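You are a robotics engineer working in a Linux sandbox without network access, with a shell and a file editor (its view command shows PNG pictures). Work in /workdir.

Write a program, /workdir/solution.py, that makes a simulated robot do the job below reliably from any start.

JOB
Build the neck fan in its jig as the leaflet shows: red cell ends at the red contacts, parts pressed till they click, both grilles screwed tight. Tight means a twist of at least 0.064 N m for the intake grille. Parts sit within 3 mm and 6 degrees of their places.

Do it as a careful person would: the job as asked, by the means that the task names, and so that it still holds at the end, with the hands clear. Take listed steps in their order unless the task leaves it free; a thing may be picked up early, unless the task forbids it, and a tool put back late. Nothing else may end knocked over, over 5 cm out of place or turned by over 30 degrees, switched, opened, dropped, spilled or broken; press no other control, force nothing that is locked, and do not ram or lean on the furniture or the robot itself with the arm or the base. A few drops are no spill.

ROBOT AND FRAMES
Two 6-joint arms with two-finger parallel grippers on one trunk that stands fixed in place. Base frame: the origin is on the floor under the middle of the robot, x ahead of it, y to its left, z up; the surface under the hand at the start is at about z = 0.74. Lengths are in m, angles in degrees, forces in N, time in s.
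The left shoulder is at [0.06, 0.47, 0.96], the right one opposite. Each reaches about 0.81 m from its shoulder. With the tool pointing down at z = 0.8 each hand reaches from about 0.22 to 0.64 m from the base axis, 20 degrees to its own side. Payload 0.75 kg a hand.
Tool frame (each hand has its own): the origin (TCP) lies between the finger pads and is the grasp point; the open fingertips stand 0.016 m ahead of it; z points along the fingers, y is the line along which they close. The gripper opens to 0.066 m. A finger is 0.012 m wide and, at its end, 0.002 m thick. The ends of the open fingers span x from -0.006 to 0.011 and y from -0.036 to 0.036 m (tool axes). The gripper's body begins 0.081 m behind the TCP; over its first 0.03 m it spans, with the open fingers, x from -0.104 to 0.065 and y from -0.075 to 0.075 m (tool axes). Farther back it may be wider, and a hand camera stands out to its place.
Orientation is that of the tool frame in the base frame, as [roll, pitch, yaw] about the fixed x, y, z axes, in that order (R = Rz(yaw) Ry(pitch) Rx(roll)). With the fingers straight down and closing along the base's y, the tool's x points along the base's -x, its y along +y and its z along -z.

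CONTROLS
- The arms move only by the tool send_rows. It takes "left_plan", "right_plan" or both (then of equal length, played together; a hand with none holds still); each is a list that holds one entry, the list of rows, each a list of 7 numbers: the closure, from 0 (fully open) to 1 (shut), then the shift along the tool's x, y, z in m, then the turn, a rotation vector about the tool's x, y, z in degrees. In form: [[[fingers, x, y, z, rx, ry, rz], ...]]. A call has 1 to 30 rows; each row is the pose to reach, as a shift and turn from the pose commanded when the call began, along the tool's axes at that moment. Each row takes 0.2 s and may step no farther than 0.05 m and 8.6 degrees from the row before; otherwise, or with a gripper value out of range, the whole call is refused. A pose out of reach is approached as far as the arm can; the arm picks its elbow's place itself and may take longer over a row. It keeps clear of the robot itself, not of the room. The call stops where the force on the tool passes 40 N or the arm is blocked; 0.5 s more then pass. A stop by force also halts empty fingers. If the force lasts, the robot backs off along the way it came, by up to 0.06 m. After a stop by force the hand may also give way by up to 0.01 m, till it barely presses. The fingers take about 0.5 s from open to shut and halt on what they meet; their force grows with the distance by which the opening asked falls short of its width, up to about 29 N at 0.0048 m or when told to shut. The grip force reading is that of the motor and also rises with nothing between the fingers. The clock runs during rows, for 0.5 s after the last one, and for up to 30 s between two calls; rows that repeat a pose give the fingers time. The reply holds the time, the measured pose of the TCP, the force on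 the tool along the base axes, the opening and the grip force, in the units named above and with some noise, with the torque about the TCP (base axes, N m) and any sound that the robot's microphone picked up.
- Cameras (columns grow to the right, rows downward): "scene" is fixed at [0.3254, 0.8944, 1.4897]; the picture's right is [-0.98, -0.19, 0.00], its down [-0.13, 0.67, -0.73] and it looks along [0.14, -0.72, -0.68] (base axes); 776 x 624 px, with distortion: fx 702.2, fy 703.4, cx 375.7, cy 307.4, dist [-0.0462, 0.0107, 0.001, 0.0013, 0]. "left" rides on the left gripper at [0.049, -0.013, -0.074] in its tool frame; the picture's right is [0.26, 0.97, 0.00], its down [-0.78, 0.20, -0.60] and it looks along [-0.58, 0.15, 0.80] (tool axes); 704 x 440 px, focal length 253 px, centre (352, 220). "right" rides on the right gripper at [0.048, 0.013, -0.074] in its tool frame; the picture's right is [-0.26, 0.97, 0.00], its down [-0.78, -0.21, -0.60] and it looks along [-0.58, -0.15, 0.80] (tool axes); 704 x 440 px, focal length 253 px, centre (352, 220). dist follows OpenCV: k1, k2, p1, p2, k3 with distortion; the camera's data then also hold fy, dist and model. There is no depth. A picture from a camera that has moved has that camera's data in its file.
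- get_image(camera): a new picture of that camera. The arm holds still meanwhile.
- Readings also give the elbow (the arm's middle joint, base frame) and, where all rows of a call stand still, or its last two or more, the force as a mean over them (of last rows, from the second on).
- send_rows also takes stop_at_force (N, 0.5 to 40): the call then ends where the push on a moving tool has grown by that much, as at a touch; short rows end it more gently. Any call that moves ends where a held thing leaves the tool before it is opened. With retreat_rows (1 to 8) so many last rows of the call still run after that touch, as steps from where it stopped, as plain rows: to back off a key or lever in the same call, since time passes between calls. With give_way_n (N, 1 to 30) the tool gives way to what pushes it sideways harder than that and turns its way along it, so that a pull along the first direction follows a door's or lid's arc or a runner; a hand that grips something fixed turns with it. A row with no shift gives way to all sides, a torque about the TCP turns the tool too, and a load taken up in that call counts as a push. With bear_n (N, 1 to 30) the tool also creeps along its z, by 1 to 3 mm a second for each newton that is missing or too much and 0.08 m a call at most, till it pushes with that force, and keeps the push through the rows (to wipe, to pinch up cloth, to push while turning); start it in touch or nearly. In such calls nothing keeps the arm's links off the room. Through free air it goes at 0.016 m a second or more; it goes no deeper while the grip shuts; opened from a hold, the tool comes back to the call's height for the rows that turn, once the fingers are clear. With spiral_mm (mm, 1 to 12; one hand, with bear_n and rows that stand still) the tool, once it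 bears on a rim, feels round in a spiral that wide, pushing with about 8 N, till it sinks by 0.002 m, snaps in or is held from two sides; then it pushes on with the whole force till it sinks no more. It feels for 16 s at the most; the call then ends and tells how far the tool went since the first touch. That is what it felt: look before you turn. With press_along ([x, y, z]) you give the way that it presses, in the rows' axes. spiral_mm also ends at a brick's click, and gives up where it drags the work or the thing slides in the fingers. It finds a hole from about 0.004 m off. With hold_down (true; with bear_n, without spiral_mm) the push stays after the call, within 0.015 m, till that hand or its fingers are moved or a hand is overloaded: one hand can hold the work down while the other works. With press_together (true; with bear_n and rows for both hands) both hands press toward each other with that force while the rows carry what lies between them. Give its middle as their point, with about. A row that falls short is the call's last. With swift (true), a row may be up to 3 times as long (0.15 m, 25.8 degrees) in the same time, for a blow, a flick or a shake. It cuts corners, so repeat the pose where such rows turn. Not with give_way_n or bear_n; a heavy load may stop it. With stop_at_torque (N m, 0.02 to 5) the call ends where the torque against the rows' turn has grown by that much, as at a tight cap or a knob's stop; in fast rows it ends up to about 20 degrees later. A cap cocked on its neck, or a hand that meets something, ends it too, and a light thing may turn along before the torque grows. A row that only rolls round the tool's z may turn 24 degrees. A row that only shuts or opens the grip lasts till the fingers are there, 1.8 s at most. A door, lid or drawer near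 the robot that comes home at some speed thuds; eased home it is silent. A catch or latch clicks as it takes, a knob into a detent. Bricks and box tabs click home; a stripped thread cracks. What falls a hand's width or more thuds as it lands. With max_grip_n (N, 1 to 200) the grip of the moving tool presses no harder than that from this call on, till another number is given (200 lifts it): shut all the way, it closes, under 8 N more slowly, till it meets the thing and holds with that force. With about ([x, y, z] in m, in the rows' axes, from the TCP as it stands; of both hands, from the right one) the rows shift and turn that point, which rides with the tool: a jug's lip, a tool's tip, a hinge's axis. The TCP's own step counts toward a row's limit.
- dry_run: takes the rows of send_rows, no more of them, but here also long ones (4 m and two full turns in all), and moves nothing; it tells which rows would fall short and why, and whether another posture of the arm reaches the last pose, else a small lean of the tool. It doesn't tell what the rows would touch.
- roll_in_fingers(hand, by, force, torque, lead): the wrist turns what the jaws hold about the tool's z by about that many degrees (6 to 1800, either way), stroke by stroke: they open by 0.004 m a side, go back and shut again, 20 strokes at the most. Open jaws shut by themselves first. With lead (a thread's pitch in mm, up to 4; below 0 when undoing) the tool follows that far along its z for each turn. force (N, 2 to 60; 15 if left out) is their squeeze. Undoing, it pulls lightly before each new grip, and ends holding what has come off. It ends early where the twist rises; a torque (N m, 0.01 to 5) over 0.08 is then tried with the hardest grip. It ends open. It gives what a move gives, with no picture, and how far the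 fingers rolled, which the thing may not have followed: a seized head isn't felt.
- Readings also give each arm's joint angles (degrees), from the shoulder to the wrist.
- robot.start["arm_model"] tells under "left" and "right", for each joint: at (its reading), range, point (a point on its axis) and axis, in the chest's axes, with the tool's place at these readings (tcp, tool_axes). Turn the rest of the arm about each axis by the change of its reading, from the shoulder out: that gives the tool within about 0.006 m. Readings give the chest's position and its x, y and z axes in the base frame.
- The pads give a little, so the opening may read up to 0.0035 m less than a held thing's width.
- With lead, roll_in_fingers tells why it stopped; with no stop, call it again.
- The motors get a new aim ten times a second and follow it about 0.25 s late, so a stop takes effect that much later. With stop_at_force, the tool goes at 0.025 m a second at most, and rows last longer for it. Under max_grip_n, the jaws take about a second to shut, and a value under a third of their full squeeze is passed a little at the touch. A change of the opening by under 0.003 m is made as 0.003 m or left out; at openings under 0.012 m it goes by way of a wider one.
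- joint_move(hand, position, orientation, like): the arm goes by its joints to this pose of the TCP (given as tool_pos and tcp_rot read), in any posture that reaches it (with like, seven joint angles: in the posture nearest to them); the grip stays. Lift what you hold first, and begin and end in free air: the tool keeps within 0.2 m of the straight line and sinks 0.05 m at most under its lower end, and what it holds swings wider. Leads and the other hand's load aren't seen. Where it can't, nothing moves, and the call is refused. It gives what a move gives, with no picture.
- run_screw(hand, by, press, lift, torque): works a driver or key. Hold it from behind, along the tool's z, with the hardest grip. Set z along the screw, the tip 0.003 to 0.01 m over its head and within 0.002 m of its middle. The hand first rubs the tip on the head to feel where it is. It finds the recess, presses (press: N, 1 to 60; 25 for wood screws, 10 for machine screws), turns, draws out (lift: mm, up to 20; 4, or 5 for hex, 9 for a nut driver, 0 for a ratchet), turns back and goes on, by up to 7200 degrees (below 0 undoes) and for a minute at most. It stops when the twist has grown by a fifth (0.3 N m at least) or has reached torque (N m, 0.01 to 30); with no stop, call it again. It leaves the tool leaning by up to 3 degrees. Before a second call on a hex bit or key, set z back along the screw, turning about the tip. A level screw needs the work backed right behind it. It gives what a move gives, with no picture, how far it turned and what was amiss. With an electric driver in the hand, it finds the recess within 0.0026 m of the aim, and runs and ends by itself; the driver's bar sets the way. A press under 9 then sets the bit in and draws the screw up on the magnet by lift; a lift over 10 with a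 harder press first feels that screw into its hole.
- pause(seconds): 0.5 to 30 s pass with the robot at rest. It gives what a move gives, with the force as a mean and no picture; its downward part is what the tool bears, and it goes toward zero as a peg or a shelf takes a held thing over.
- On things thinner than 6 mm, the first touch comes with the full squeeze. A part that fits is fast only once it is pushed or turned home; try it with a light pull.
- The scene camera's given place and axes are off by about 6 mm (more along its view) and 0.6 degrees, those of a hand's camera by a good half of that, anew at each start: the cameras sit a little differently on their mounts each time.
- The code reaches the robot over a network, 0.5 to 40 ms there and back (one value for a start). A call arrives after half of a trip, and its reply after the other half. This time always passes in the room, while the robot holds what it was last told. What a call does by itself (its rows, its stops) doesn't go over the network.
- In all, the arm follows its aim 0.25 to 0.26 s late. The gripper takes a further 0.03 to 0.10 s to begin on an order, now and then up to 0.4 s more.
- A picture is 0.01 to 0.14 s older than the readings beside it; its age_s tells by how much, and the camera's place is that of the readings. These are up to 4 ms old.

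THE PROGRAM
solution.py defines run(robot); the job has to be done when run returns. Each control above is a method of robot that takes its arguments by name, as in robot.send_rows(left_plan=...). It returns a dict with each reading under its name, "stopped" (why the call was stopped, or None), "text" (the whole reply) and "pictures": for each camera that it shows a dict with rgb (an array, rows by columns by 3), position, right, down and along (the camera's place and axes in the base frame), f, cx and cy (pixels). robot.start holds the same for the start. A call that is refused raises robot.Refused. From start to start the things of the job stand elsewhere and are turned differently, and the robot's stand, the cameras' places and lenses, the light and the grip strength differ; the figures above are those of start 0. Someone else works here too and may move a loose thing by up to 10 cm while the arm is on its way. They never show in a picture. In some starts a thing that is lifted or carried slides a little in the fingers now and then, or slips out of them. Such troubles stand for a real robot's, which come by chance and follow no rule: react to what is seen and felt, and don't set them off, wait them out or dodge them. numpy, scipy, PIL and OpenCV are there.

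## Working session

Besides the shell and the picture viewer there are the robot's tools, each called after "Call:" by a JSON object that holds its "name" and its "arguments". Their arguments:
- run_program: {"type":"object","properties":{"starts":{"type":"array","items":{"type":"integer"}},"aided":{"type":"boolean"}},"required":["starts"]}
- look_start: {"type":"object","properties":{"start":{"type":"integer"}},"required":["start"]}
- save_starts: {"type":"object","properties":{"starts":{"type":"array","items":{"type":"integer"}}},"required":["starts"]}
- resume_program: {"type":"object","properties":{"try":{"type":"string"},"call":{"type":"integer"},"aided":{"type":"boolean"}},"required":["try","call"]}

Start 0 reads:
t: 0.0
left_tool_pos: [0.3252, 0.1393, 1.0076]
left_tcp_rot: [179.1, -0.8, 179.9]
left_force: [-0.9, 0.0, -0.3]
left_moment: [0.0, 0.01, 0.0]
left_gripper_width: 0.066
left_finger_force: 0.0
left_joint angles: [51.2, 13.8, 0.0, 81.8, 0.1, 85.6, 51.0]
left_elbow: [0.1409, 0.369, 1.2371]
right_tool_pos: [0.2663, -0.1121, 1.0622]
right_tcp_rot: [-179.0, -0.6, -179.7]
right_force: [0.0, -0.8, -0.4]
right_moment: [-0.01, 0.0, 0.0]
right_gripper_width: 0.066
right_finger_force: 0.2
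right_joint angles: [60.0, 11.5, 0.0, 74.7, 0.1, 95.0, 59.7]
right_elbow: [0.1192, -0.368, 1.2419]
chest position: [-0.0001, 0.0001, 0.96]
chest axes: [[1.0, 0.0, 0.0], [0.0, 1.0, 0.0], [0.0, 0.0, 1.0]]
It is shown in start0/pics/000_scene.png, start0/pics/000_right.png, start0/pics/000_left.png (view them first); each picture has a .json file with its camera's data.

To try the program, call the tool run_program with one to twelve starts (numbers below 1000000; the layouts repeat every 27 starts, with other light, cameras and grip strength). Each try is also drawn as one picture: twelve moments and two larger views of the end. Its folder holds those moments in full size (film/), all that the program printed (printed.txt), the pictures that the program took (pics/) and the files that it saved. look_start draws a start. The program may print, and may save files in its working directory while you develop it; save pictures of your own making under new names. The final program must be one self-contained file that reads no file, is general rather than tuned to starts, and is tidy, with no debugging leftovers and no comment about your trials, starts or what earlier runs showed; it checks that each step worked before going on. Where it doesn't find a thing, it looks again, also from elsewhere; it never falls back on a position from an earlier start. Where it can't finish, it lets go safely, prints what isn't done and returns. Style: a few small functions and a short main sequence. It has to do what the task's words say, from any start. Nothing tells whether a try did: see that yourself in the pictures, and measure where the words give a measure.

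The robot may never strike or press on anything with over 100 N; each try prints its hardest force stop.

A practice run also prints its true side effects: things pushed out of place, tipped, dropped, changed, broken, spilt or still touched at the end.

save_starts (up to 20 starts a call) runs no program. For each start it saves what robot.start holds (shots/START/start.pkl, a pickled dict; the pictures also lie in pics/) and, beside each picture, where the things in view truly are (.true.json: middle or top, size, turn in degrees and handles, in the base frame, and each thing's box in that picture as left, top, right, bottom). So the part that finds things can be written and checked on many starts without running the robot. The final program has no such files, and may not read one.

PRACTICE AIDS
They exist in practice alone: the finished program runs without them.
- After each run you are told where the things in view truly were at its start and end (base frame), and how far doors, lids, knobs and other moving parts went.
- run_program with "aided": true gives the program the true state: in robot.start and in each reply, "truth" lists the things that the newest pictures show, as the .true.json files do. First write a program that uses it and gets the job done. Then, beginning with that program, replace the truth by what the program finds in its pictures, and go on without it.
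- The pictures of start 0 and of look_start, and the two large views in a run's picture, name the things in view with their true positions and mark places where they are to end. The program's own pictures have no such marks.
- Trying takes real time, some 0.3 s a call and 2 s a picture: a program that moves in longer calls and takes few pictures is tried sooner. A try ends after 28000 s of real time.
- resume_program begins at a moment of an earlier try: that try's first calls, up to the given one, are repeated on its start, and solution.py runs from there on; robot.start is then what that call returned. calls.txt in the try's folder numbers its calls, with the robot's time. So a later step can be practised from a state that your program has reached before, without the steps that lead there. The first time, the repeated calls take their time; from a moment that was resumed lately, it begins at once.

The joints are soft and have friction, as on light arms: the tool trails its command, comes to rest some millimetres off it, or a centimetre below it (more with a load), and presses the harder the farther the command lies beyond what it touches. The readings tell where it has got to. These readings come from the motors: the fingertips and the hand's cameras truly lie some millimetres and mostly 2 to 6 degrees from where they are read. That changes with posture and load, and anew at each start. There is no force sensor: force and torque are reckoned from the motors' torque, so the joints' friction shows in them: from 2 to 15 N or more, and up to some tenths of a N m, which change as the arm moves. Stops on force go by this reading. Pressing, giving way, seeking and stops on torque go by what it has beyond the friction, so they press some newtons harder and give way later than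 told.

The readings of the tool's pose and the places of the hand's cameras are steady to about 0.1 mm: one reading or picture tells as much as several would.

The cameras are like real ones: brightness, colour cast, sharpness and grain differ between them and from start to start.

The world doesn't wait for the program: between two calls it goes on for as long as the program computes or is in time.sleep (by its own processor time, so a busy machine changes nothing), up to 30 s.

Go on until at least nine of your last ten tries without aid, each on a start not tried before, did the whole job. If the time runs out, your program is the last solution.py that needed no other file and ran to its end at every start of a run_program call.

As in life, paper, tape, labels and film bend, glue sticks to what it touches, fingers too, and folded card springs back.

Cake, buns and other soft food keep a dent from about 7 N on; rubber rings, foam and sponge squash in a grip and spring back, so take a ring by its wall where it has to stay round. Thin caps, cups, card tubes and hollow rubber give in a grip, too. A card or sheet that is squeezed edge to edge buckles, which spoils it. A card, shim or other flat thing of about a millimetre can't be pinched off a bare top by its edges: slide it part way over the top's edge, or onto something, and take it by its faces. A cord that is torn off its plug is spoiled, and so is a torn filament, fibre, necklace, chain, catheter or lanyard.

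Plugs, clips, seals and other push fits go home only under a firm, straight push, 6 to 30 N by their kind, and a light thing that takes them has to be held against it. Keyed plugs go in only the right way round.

```bash
cd /workdir && ls -laR . | head -50 && cat start0/pics/*.json && nproc && free -g && python3 -V && pip list 2>/dev/null
```

```text
.:
total 16
drwxr-xr-x  4 agent agent 4096 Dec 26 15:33 .
drwxr-xr-x 22 root  root  4096 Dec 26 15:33 ..
drwxr-xr-x  2 agent agent 4096 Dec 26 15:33 pics
drwxr-xr-x  3 agent agent 4096 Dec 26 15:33 start0

./pics:
total 8
drwxr-xr-x 2 agent agent 4096 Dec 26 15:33 .
drwxr-xr-x 4 agent agent 4096 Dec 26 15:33 ..

./start0:
total 12
drwxr-xr-x 3 agent agent 4096 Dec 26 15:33 .
drwxr-xr-x 4 agent agent 4096 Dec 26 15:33 ..
drwxr-xr-x 2 agent agent 4096 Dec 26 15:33 pics

./start0/pics:
total 1504
drwxr-xr-x 2 agent agent   4096 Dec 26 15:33 .
drwxr-xr-x 3 agent agent   4096 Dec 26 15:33 ..
-rw-r--r-- 1 agent agent    196 Jan  1  1970 000_left.json
-rw-r--r-- 1 agent agent 472395 Jan  1  1970 000_left.png
-rw-r--r-- 1 agent agent    200 Jan  1  1970 000_right.json
-rw-r--r-- 1 agent agent 366836 Jan  1  1970 000_right.png
-rw-r--r-- 1 agent agent    276 Jan  1  1970 000_scene.json
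-rw-r--r-- 1 agent agent 675008 Jan  1  1970 000_scene.png
{"position": [0.2787, 0.1263, 1.0826], "right": [-0.254, 0.967, 0.0195], "down": [0.7848, 0.1942, 0.5885], "along": [0.5653, 0.1649, -0.8083], "f": 253.0, "cx": 352.0, "cy": 220.0, "age_s": 0.049}{"position": [0.2185, -0.0985, 1.1357], "right": [0.2508, 0.9679, -0.0194], "down": [0.7832, -0.1911, 0.5917], "along": [0.569, -0.1636, -0.8059], "f": 253.0, "cx": 352.0, "cy": 220.0, "age_s": 0.037}{"position": [0.3254, 0.8944, 1.4897], "right": [-0.9827, -0.1851, 0.0], "down": [-0.1264, 0.6708, -0.7308], "along": [0.1353, -0.7181, -0.6826], "f": 702.2, "cx": 375.7, "cy": 307.4, "fy": 703.4, "dist": [-0.0462, 0.0107, 0.001, 0.0013, 0], "model": "radial", "age_s": 0.049}2
               total        used        free      shared  buff/cache   available
Mem:               3           0           3           0           0           3
Swap:              0           0           0
Python 3.13.15
```

View /workdir/start0/pics/000_scene.png

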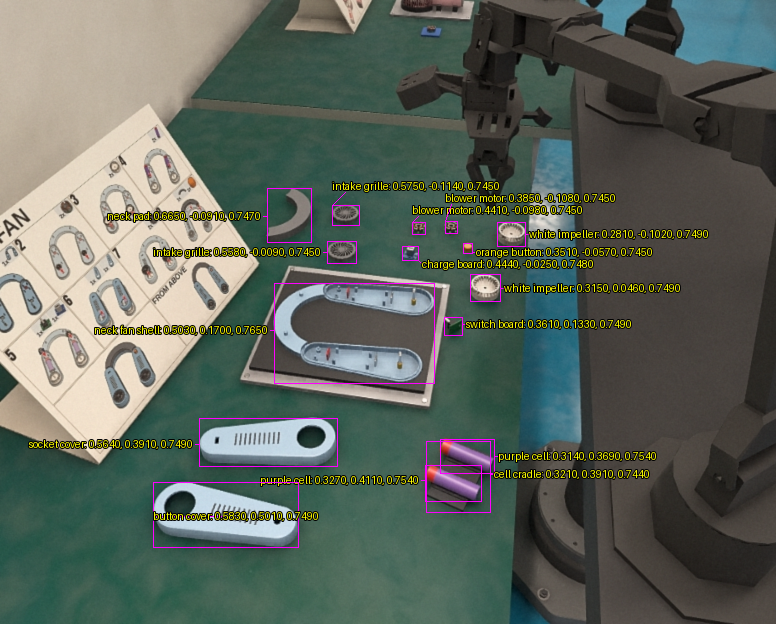

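View /workdir/start0/pics/000_right.png

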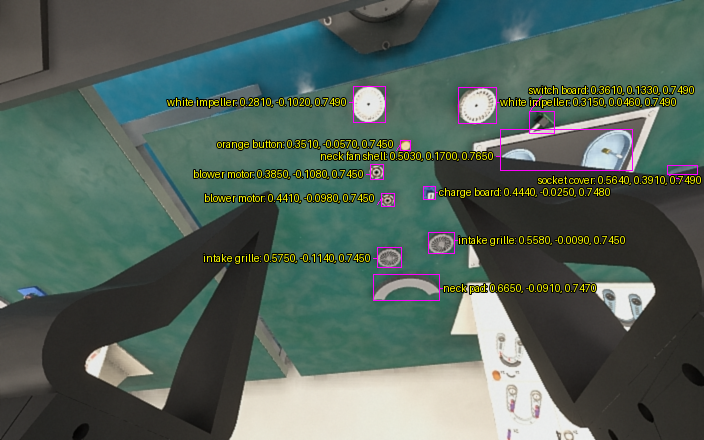

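View /workdir/start0/pics/000_left.png

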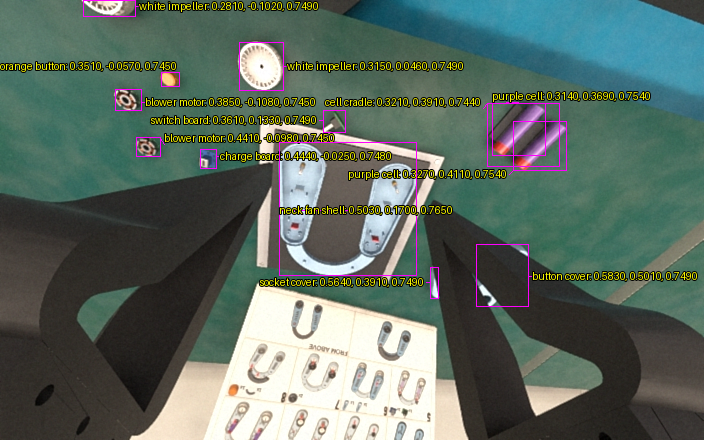

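Call:
{"name": "save_starts", "arguments": {"starts": [0,1,2,3,4,5,6,7,8,9,10,11,12,13,14,15,16,17,18,19]}}

```text
shots/0: start.pkl, pics/000_scene.true.json, pics/000_right.true.json, pics/000_left.true.json
shots/1: start.pkl, pics/000_scene.true.json, pics/000_right.true.json, pics/000_left.true.json
shots/2: start.pkl, pics/000_scene.true.json, pics/000_right.true.json, pics/000_left.true.json
shots/3: start.pkl, pics/000_scene.true.json, pics/000_right.true.json, pics/000_left.true.json
shots/4: start.pkl, pics/000_scene.true.json, pics/000_right.true.json, pics/000_left.true.json
shots/5: start.pkl, pics/000_scene.true.json, pics/000_right.true.json, pics/000_left.true.json
shots/6: start.pkl, pics/000_scene.true.json, pics/000_right.true.json, pics/000_left.true.json
shots/7: start.pkl, pics/000_scene.true.json, pics/000_right.true.json, pics/000_left.true.json
shots/8: start.pkl, pics/000_scene.true.json, pics/000_right.true.json, pics/000_left.true.json
shots/9: start.pkl, pics/000_scene.true.json, pics/000_right.true.json, pics/000_left.true.json
shots/10: start.pkl, pics/000_scene.true.json, pics/000_right.true.json, pics/000_left.true.json
shots/11: start.pkl, pics/000_scene.true.json, pics/000_right.true.json, pics/000_left.true.json
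shots/12: start.pkl, pics/000_scene.true.json, pics/000_right.true.json, pics/000_left.true.json
shots/13: start.pkl, pics/000_scene.true.json, pics/000_right.true.json, pics/000_left.true.json
shots/14: start.pkl, pics/000_scene.true.json, pics/000_right.true.json, pics/000_left.true.json
shots/15: start.pkl, pics/000_scene.true.json, pics/000_right.true.json, pics/000_left.true.json
shots/16: start.pkl, pics/000_scene.true.json, pics/000_right.true.json, pics/000_left.true.json
shots/17: start.pkl, pics/000_scene.true.json, pics/000_right.true.json, pics/000_left.true.json
shots/18: start.pkl, pics/000_scene.true.json, pics/000_right.true.json, pics/000_left.true.json
shots/19: start.pkl, pics/000_scene.true.json, pics/000_right.true.json, pics/000_left.true.json
```

```bash
cd /workdir && ls -R shots | head -30; python3 -c "
import numpy, scipy, cv2, PIL; print(numpy.__version__, scipy.__version__, cv2.__version__, PIL.__version__)"; python3 -c "import matplotlib" ; python3 -c "import torch"; python3 -c "import sklearn"; which gcc g++ cc; python3 -c "
import pkgutil; print([m.name for m in pkgutil.iter_modules() if not m.name.startswith('_')])"
```

```text
shots:
0
1
10
11
12
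13
14
15
16
17
18
19
2
3
4
5
6
7
8
9

shots/0:
pics
start.pkl

shots/0/pics:
000_left.json
000_left.png
000_left.true.json
2.3.5 1.16.1 4.12.0 12.3.0
['cv2', 'robot_link', 'abc', 'antigravity', 'argparse', 'ast', 'asyncio', 'base64', 'bdb', 'bisect', 'bz2', 'cProfile', 'calendar', 'cmd', 'code', 'codecs', 'codeop', 'collections', 'colorsys', 'compileall', 'concurrent', 'configparser', 'contextlib', 'contextvars', 'copy', 'copyreg', 'csv', 'ctypes', 'curses', 'dataclasses', 'datetime', 'dbm', 'decimal', 'difflib', 'dis', 'doctest', 'email', 'encodings', 'ensurepip', 'enum', 'filecmp', 'fileinput', 'fnmatch', 'fractions', 'ftplib', 'functools', 'genericpath', 'getopt', 'getpass', 'gettext', 'glob', 'graphlib', 'gzip', 'hashlib', 'heapq', 'hmac', 'html', 'http', 'idlelib', 'imaplib', 'importlib', 'inspect', 'io', 'ipaddress', 'json', 'keyword', 'linecache', 'locale', 'logging', 'lzma', 'mailbox', 'mimetypes', 'modulefinder', 'multiprocessing', 'netrc', 'ntpath', 'nturl2path', 'numbers', 'opcode', 'operator', 'optparse', 'os', 'pathlib', 'pdb', 'pickle', 'pickletools', 'pkgutil', 'platform', 'plistlib', 'poplib', 'posixpath', 'pprint', 'profile', 'pstats', 'pty', 'py_compile', 'pyclbr', 'pydoc', 'pydoc_data', 'queue', 'quopri', 'random', 're', 'reprlib', 'rlcompleter', 'runpy', 'sched', 'secrets', 'selectors', 'shelve', 'shlex', 'shutil', 'signal', 'site', 'smtplib', 'socket', 'socketserver', 'sqlite3', 'sre_compile', 'sre_constants', 'sre_parse', 'ssl', 'stat', 'statistics', 'string', 'stringprep', 'struct', 'subprocess', 'symtable', 'sysconfig', 'tabnanny', 'tarfile', 'tempfile', 'test', 'textwrap', 'this', 'threading', 'timeit', 'tkinter', 'token', 'tokenize', 'tomllib', 'trace', 'traceback', 'tracemalloc', 'tty', 'turtle', 'turtledemo', 'types', 'typing', 'unittest', 'urllib',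 'uuid', 'venv', 'warnings', 'wave', 'weakref', 'webbrowser', 'wsgiref', 'xml', 'xmlrpc', 'zipapp', 'zipfile', 'zipimport', 'zoneinfo', 'array', 'binascii', 'cmath', 'fcntl', 'grp', 'math', 'mmap', 'pyexpat', 'readline', 'resource', 'select', 'syslog', 'termios', 'unicodedata', 'xxlimited', 'xxlimited_35', 'xxsubtype', 'zlib', 'OpenGL', 'PIL', 'absl', 'etils', 'fsspec', 'glfw', 'importlib_resources', 'mujoco', 'numpy', 'scipy', 'typing_extensions', 'zipp']Traceback (most recent call last):
  File "<string>", line 1, in <module>
    import matplotlib
ModuleNotFoundError: No module named 'matplotlib'
Traceback (most recent call last):
  File "<string>", line 1, in <module>
    import torch
ModuleNotFoundError: No module named 'torch'
Traceback (most recent call last):
  File "<string>", line 1, in <module>
    import sklearn
ModuleNotFoundError: No module named 'sklearn'
which: no gcc in (/usr/local/sbin:/usr/local/bin:/usr/sbin:/usr/bin:/sbin:/bin)
which: no g++ in (/usr/local/sbin:/usr/local/bin:/usr/sbin:/usr/bin:/sbin:/bin)
which: no cc in (/usr/local/sbin:/usr/local/bin:/usr/sbin:/usr/bin:/sbin:/bin)
```

```bash
cd /workdir && cat shots/0/pics/000_scene.true.json; echo; python3 -c "
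import pickle
s=pickle.load(open('shots/0/start.pkl','rb'))
for k,v in s.items():
    if k=='pictures':
        for c,p in v.items(): print(c,{a:(b if a!='rgb' else b.shape) for a,b in p.items()})
    else: print(k,':',v)
"
```

```text
{"time_s": 0.0, "things": [{"name": "blower motor", "centre": [0.441, -0.098, 0.745], "size": [0.022, 0.022, 0.01], "yaw": -173.0, "tilt": 0, "foot_top_z": [0.74, 0.75], "box": [412, 222, 425, 234]}, {"name": "white impeller", "centre": [0.315, 0.046, 0.749], "size": [0.044, 0.044, 0.019], "yaw": -104.0, "tilt": 0, "foot_top_z": [0.74, 0.758], "box": [470, 274, 500, 301]}, {"name": "purple cell", "centre": [0.327, 0.411, 0.754], "size": [0.018, 0.065, 0.018], "yaw": -107.0, "tilt": 8, "foot_top_z": [0.744, 0.765], "box": [425, 465, 481, 501]}, {"name": "charge board", "centre": [0.444, -0.025, 0.748], "size": [0.023, 0.019, 0.016], "yaw": -7.0, "tilt": 0, "foot_top_z": [0.74, 0.756], "box": [402, 246, 418, 260]}, {"name": "socket cover", "centre": [0.564, 0.391, 0.749], "size": [0.062, 0.171, 0.019], "yaw": -77.0, "tilt": 0, "foot_top_z": [0.74, 0.759], "box": [199, 418, 337, 466]}, {"name": "intake grille", "centre": [0.558, -0.009, 0.745], "size": [0.048, 0.048, 0.01], "yaw": -96.0, "tilt": 0, "foot_top_z": [0.74, 0.75], "box": [327, 241, 356, 263]}, {"name": "blower motor", "centre": [0.385, -0.108, 0.745], "size": [0.022, 0.022, 0.01], "yaw": -4.0, "tilt": 0, "foot_top_z": [0.74, 0.75], "box": [445, 221, 457, 233]}, {"name": "white impeller", "centre": [0.281, -0.102, 0.749], "size": [0.044, 0.044, 0.019], "yaw": -135.0, "tilt": 0, "foot_top_z": [0.74, 0.758], "box": [497, 222, 525, 246]}, {"name": "purple cell", "centre": [0.314, 0.369, 0.754], "size": [0.018, 0.065, 0.018], "yaw": -107.0, "tilt": 8, "foot_top_z": [0.744, 0.765], "box":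 [440, 439, 494, 473]}, {"name": "switch board", "centre": [0.361, 0.133, 0.749], "size": [0.023, 0.019, 0.026], "yaw": 45.0, "tilt": 90, "foot_top_z": [0.74, 0.759], "box": [444, 317, 462, 335]}, {"name": "button cover", "centre": [0.583, 0.501, 0.749], "size": [0.062, 0.171, 0.019], "yaw": 90.0, "tilt": 0, "foot_top_z": [0.74, 0.759], "box": [153, 482, 298, 547]}, {"name": "intake grille", "centre": [0.575, -0.114, 0.745], "size": [0.048, 0.048, 0.01], "yaw": -137.0, "tilt": 0, "foot_top_z": [0.74, 0.75], "box": [332, 205, 359, 225]}, {"name": "orange button", "centre": [0.351, -0.057, 0.745], "size": [0.014, 0.014, 0.01], "yaw": 125.0, "tilt": 0, "foot_top_z": [0.74, 0.75], "box": [463, 243, 472, 253]}, {"name": "neck pad", "centre": [0.665, -0.091, 0.747], "size": [0.148, 0.059, 0.014], "yaw": 89.0, "tilt": 0, "foot_top_z": [0.74, 0.754], "box": [267, 188, 311, 242]}, {"name": "neck fan shell", "centre": [0.503, 0.17, 0.765], "size": [0.194, 0.229, 0.034], "yaw": -90.0, "tilt": 0, "foot_top_z": [0.748, 0.782], "box": [274, 283, 434, 383]}, {"name": "cell cradle", "centre": [0.321, 0.391, 0.744], "size": [0.088, 0.048, 0.008], "yaw": -107.0, "tilt": 0, "foot_top_z": [0.74, 0.747], "box": [426, 441, 490, 512]}]}
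stopped : None
text : t: 0.0
left_tool_pos: [0.3252, 0.1393, 1.0076]
left_tcp_rot: [179.1, -0.8, 179.9]
left_force: [-0.9, 0.0, -0.3]
left_moment: [0.0, 0.01, 0.0]
left_gripper_width: 0.066
left_finger_force: 0.0
left_joint angles: [51.2, 13.8, 0.0, 81.8, 0.1, 85.6, 51.0]
left_elbow: [0.1409, 0.369, 1.2371]
right_tool_pos: [0.2663, -0.1121, 1.0622]
right_tcp_rot: [-179.0, -0.6, -179.7]
right_force: [0.0, -0.8, -0.4]
right_moment: [-0.01, 0.0, 0.0]
right_gripper_width: 0.066
right_finger_force: 0.2
right_joint angles: [60.0, 11.5, 0.0, 74.7, 0.1, 95.0, 59.7]
right_elbow: [0.1192, -0.368, 1.2419]
chest position: [-0.0001, 0.0001, 0.96]
chest axes: [[1.0, 0.0, 0.0], [0.0, 1.0, 0.0], [0.0, 0.0, 1.0]]
t : 0.0
left_tool_pos : [0.3252, 0.1393, 1.0076]
left_tcp_rot : [179.1, -0.8, 179.9]
left_force : [-0.9, 0.0, -0.3]
left_moment : [0.0, 0.01, 0.0]
left_gripper_width : 0.066
left_finger_force : 0.0
left_joint angles : [51.2, 13.8, 0.0, 81.8, 0.1, 85.6, 51.0]
left_elbow : [0.1409, 0.369, 1.2371]
right_tool_pos : [0.2663, -0.1121, 1.0622]
right_tcp_rot : [-179.0, -0.6, -179.7]
right_force : [0.0, -0.8, -0.4]
right_moment : [-0.01, 0.0, 0.0]
right_gripper_width : 0.066
right_finger_force : 0.2
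right_joint angles : [60.0, 11.5, 0.0, 74.7, 0.1, 95.0, 59.7]
right_elbow : [0.1192, -0.368, 1.2419]
chest position : [-0.0001, 0.0001, 0.96]
chest axes : [[1.0, 0.0, 0.0], [0.0, 1.0, 0.0], [0.0, 0.0, 1.0]]
scene {'position': array([0.3254, 0.8944, 1.4897]), 'right': array([-0.9827, -0.1851,  0.    ]), 'down': array([-0.1264,  0.6708, -0.7308]), 'along': array([ 0.1353, -0.7181, -0.6826]), 'f': 702.2, 'cx': 375.7, 'cy': 307.4, 'fy': 703.4, 'dist': array([-0.0462,  0.0107,  0.001 ,  0.0013,  0.    ]), 'model': 'radial', 'age_s': 0.049, 'rgb': (624, 776, 3)}
right {'position': array([ 0.2185, -0.0985,  1.1357]), 'right': array([ 0.2508,  0.9679, -0.0194]), 'down': array([ 0.7832, -0.1911,  0.5917]), 'along': array([ 0.569 , -0.1636, -0.8059]), 'f': 253.0, 'cx': 352.0, 'cy': 220.0, 'age_s': 0.037, 'rgb': (440, 704, 3)}
left {'position': array([0.2787, 0.1263, 1.0826]), 'right': array([-0.254 ,  0.967 ,  0.0195]), 'down': array([0.7848, 0.1942, 0.5885]), 'along': array([ 0.5653,  0.1649, -0.8083]), 'f': 253.0, 'cx': 352.0, 'cy': 220.0, 'age_s': 0.049, 'rgb': (440, 704, 3)}
arm_model : {'left': {'at': [51.23, 13.84, 0.0, 81.83, 0.1, 85.57, 51.04], 'range': [[-175.0, 175.0], [-104.0, 70.0], [0.0, 0.0], [2.0, 178.0], [-175.0, 175.0], [-105.0, 126.0], [-175.0, 175.0]], 'point': [[0.06, 0.47, -0.048], [0.06, 0.47, 0.0], [0.06, 0.47, 0.0], [0.1412, 0.369, 0.277], [0.2658, 0.2138, 0.2573], [0.3281, 0.1362, 0.2474], [0.3265, 0.1379, 0.1426]], 'axis': [[0.0, 0.0, -1.0], [0.7796, 0.6262, 0.0], [0.0, 0.0, 0.0], [0.7796, 0.6262, 0.0], [-0.6232, 0.7758, 0.0989], [0.7795, 0.6264, -0.0018], [0.015, -0.0158, 0.9998]], 'slides': [False, False, False, False, False, False, False], 'tcp': [0.3252, 0.1394, 0.0477], 'tool_axes': [[-0.9999, 0.0022, 0.0143], [0.0024, 0.9999, 0.0158], [-0.0142, 0.0158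, -0.9998]]}, 'right': {'at': [60.04, 11.46, 0.0, 74.75, 0.06, 94.99, 59.73], 'range': [[-175.0, 175.0], [-104.0, 70.0], [0.0, 0.0], [2.0, 178.0], [-175.0, 175.0], [-105.0, 126.0], [-175.0, 175.0]], 'point': [[0.06, -0.47, -0.0481], [0.06, -0.47, 0.0], [0.06, -0.47, 0.0], [0.1189, -0.3678, 0.2822], [0.2186, -0.1949, 0.2954], [0.2684, -0.1085, 0.302], [0.2672, -0.1103, 0.1973]], 'axis': [[0.0, 0.0, 1.0], [-0.8663, 0.4995, 0.0], [0.0, 0.0, 0.0], [-0.8663, 0.4995, 0.0], [0.4984, 0.8644, 0.0662], [-0.8664, 0.4994, 0.001], [-0.0113, -0.0176, -0.9998]], 'slides': [False, False, False, False, False, False, False], 'tcp': [0.2662, -0.112, 0.1023], 'tool_axes': [[-0.9999, -0.0046, 0.0106], [-0.0048, 0.9998, -0.0175], [-0.0105, -0.0176, -0.9998]]}}
```

```bash
cd /workdir && mkdir -p v && python3 -c "
from PIL import Image
ims=[Image.open(f'shots/{i}/pics/000_scene.png') for i in range(20)]
for k in range(0,20,4):
    w,h=776,624
    M=Image.new('RGB',(2*w,2*h))
    for j in range(4): M.paste(ims[k+j],((j%2)*w,(j//2)*h))
    M.save(f'v/scenes{k}.png')
print([i.size for i in ims])
"
```

```text
[(776, 624), (776, 624), (776, 624), (776, 624), (776, 624), (776, 624), (776, 624), (776, 624), (776, 624), (776, 624), (776, 624), (776, 624), (776, 624), (776, 624), (776, 624), (776, 624), (776, 624), (776, 624), (776, 624), (776, 624)]
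```

View /workdir/v/scenes0.png

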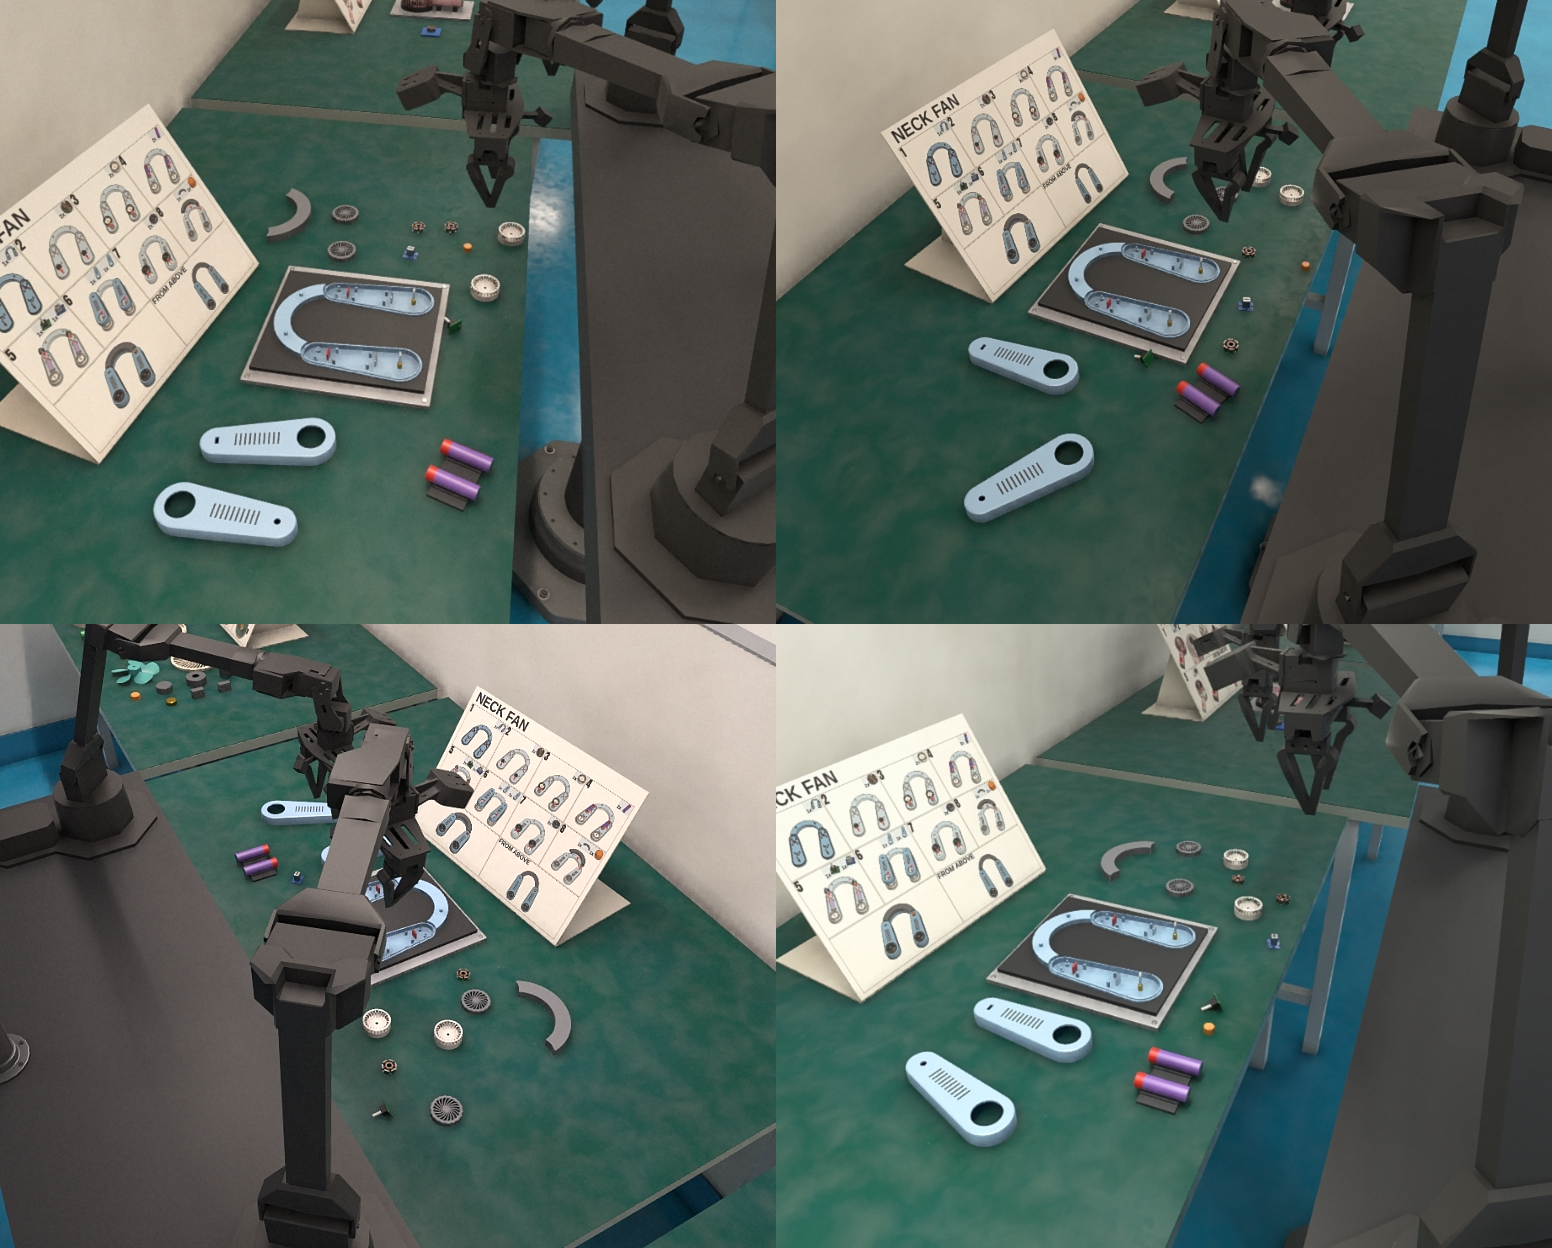

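View /workdir/v/scenes4.png

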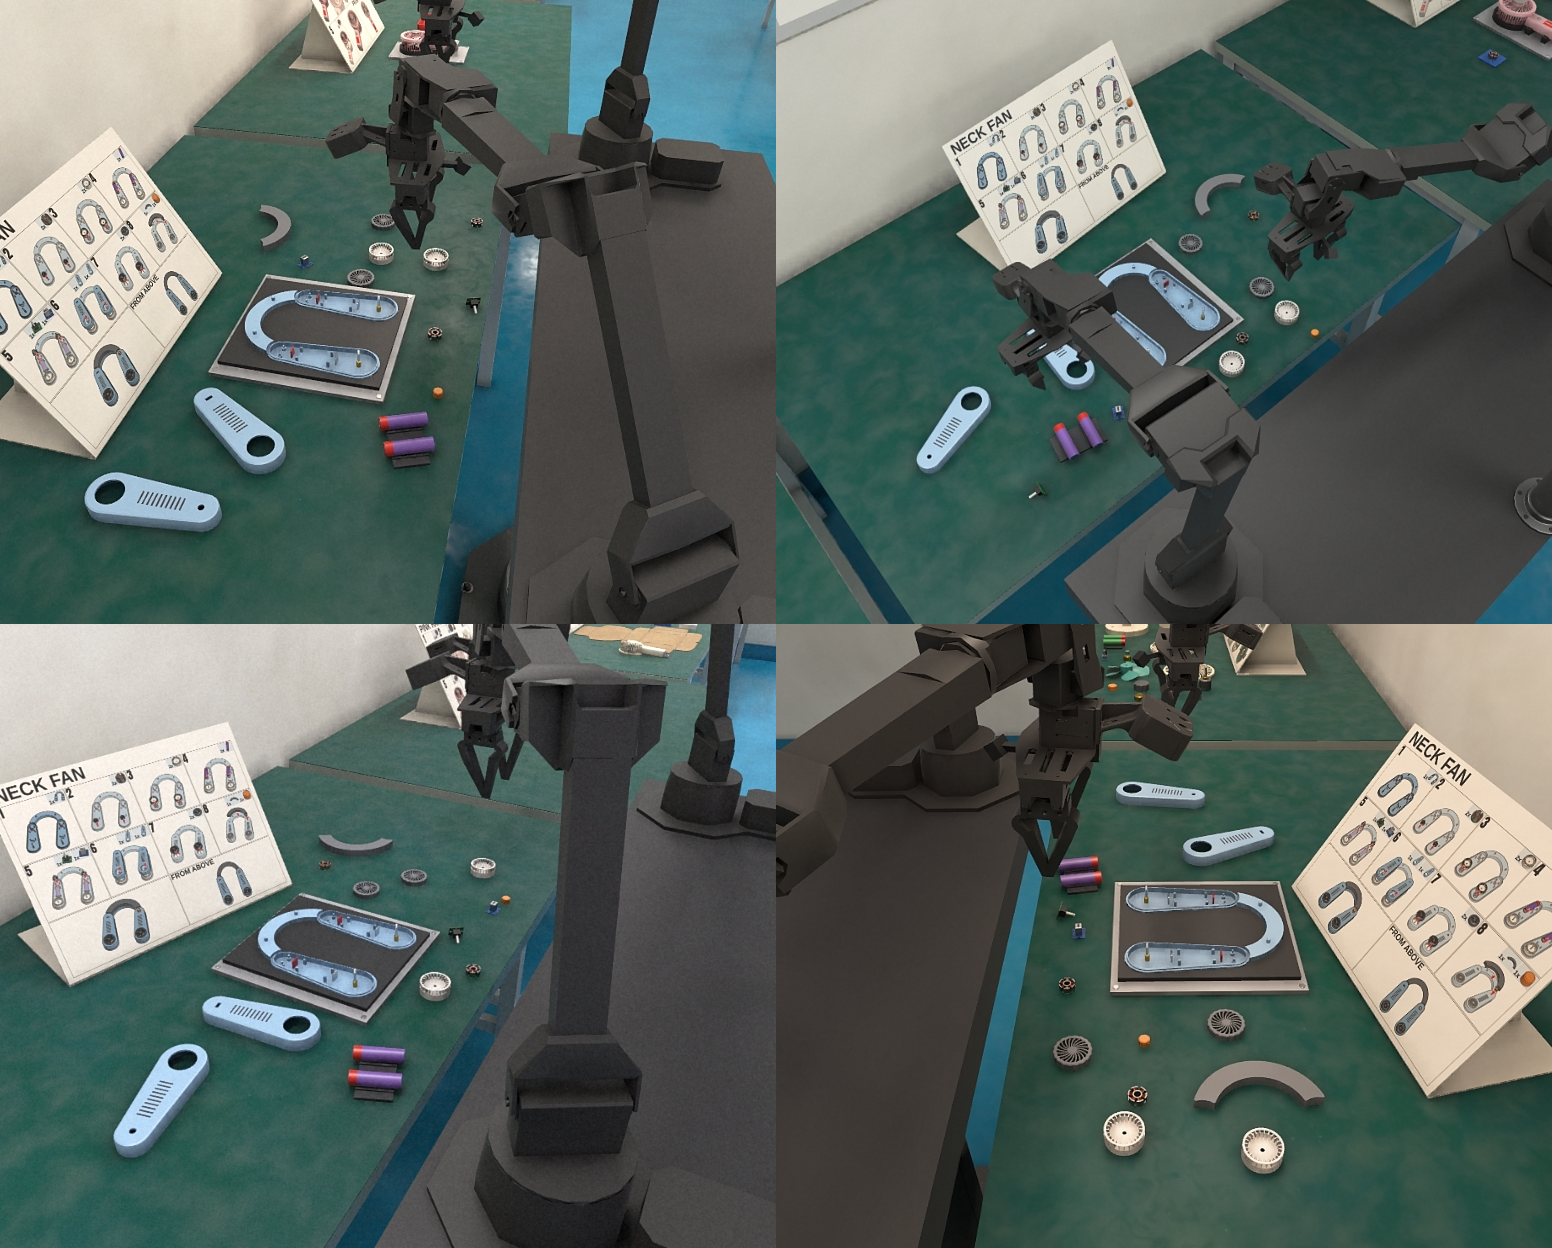

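Call:
{"name": "save_starts", "arguments": {"starts": [20,21,22,23,24,25,26,27,28,29]}}

```text
shots/20: start.pkl, pics/000_scene.true.json, pics/000_right.true.json, pics/000_left.true.json
shots/21: start.pkl, pics/000_scene.true.json, pics/000_right.true.json, pics/000_left.true.json
shots/22: start.pkl, pics/000_scene.true.json, pics/000_right.true.json, pics/000_left.true.json
shots/23: start.pkl, pics/000_scene.true.json, pics/000_right.true.json, pics/000_left.true.json
shots/24: start.pkl, pics/000_scene.true.json, pics/000_right.true.json, pics/000_left.true.json
shots/25: start.pkl, pics/000_scene.true.json, pics/000_right.true.json, pics/000_left.true.json
shots/26: start.pkl, pics/000_scene.true.json, pics/000_right.true.json, pics/000_left.true.json
shots/27: start.pkl, pics/000_scene.true.json, pics/000_right.true.json, pics/000_left.true.json
shots/28: start.pkl, pics/000_scene.true.json, pics/000_right.true.json, pics/000_left.true.json
shots/29: start.pkl, pics/000_scene.true.json, pics/000_right.true.json, pics/000_left.true.json
```

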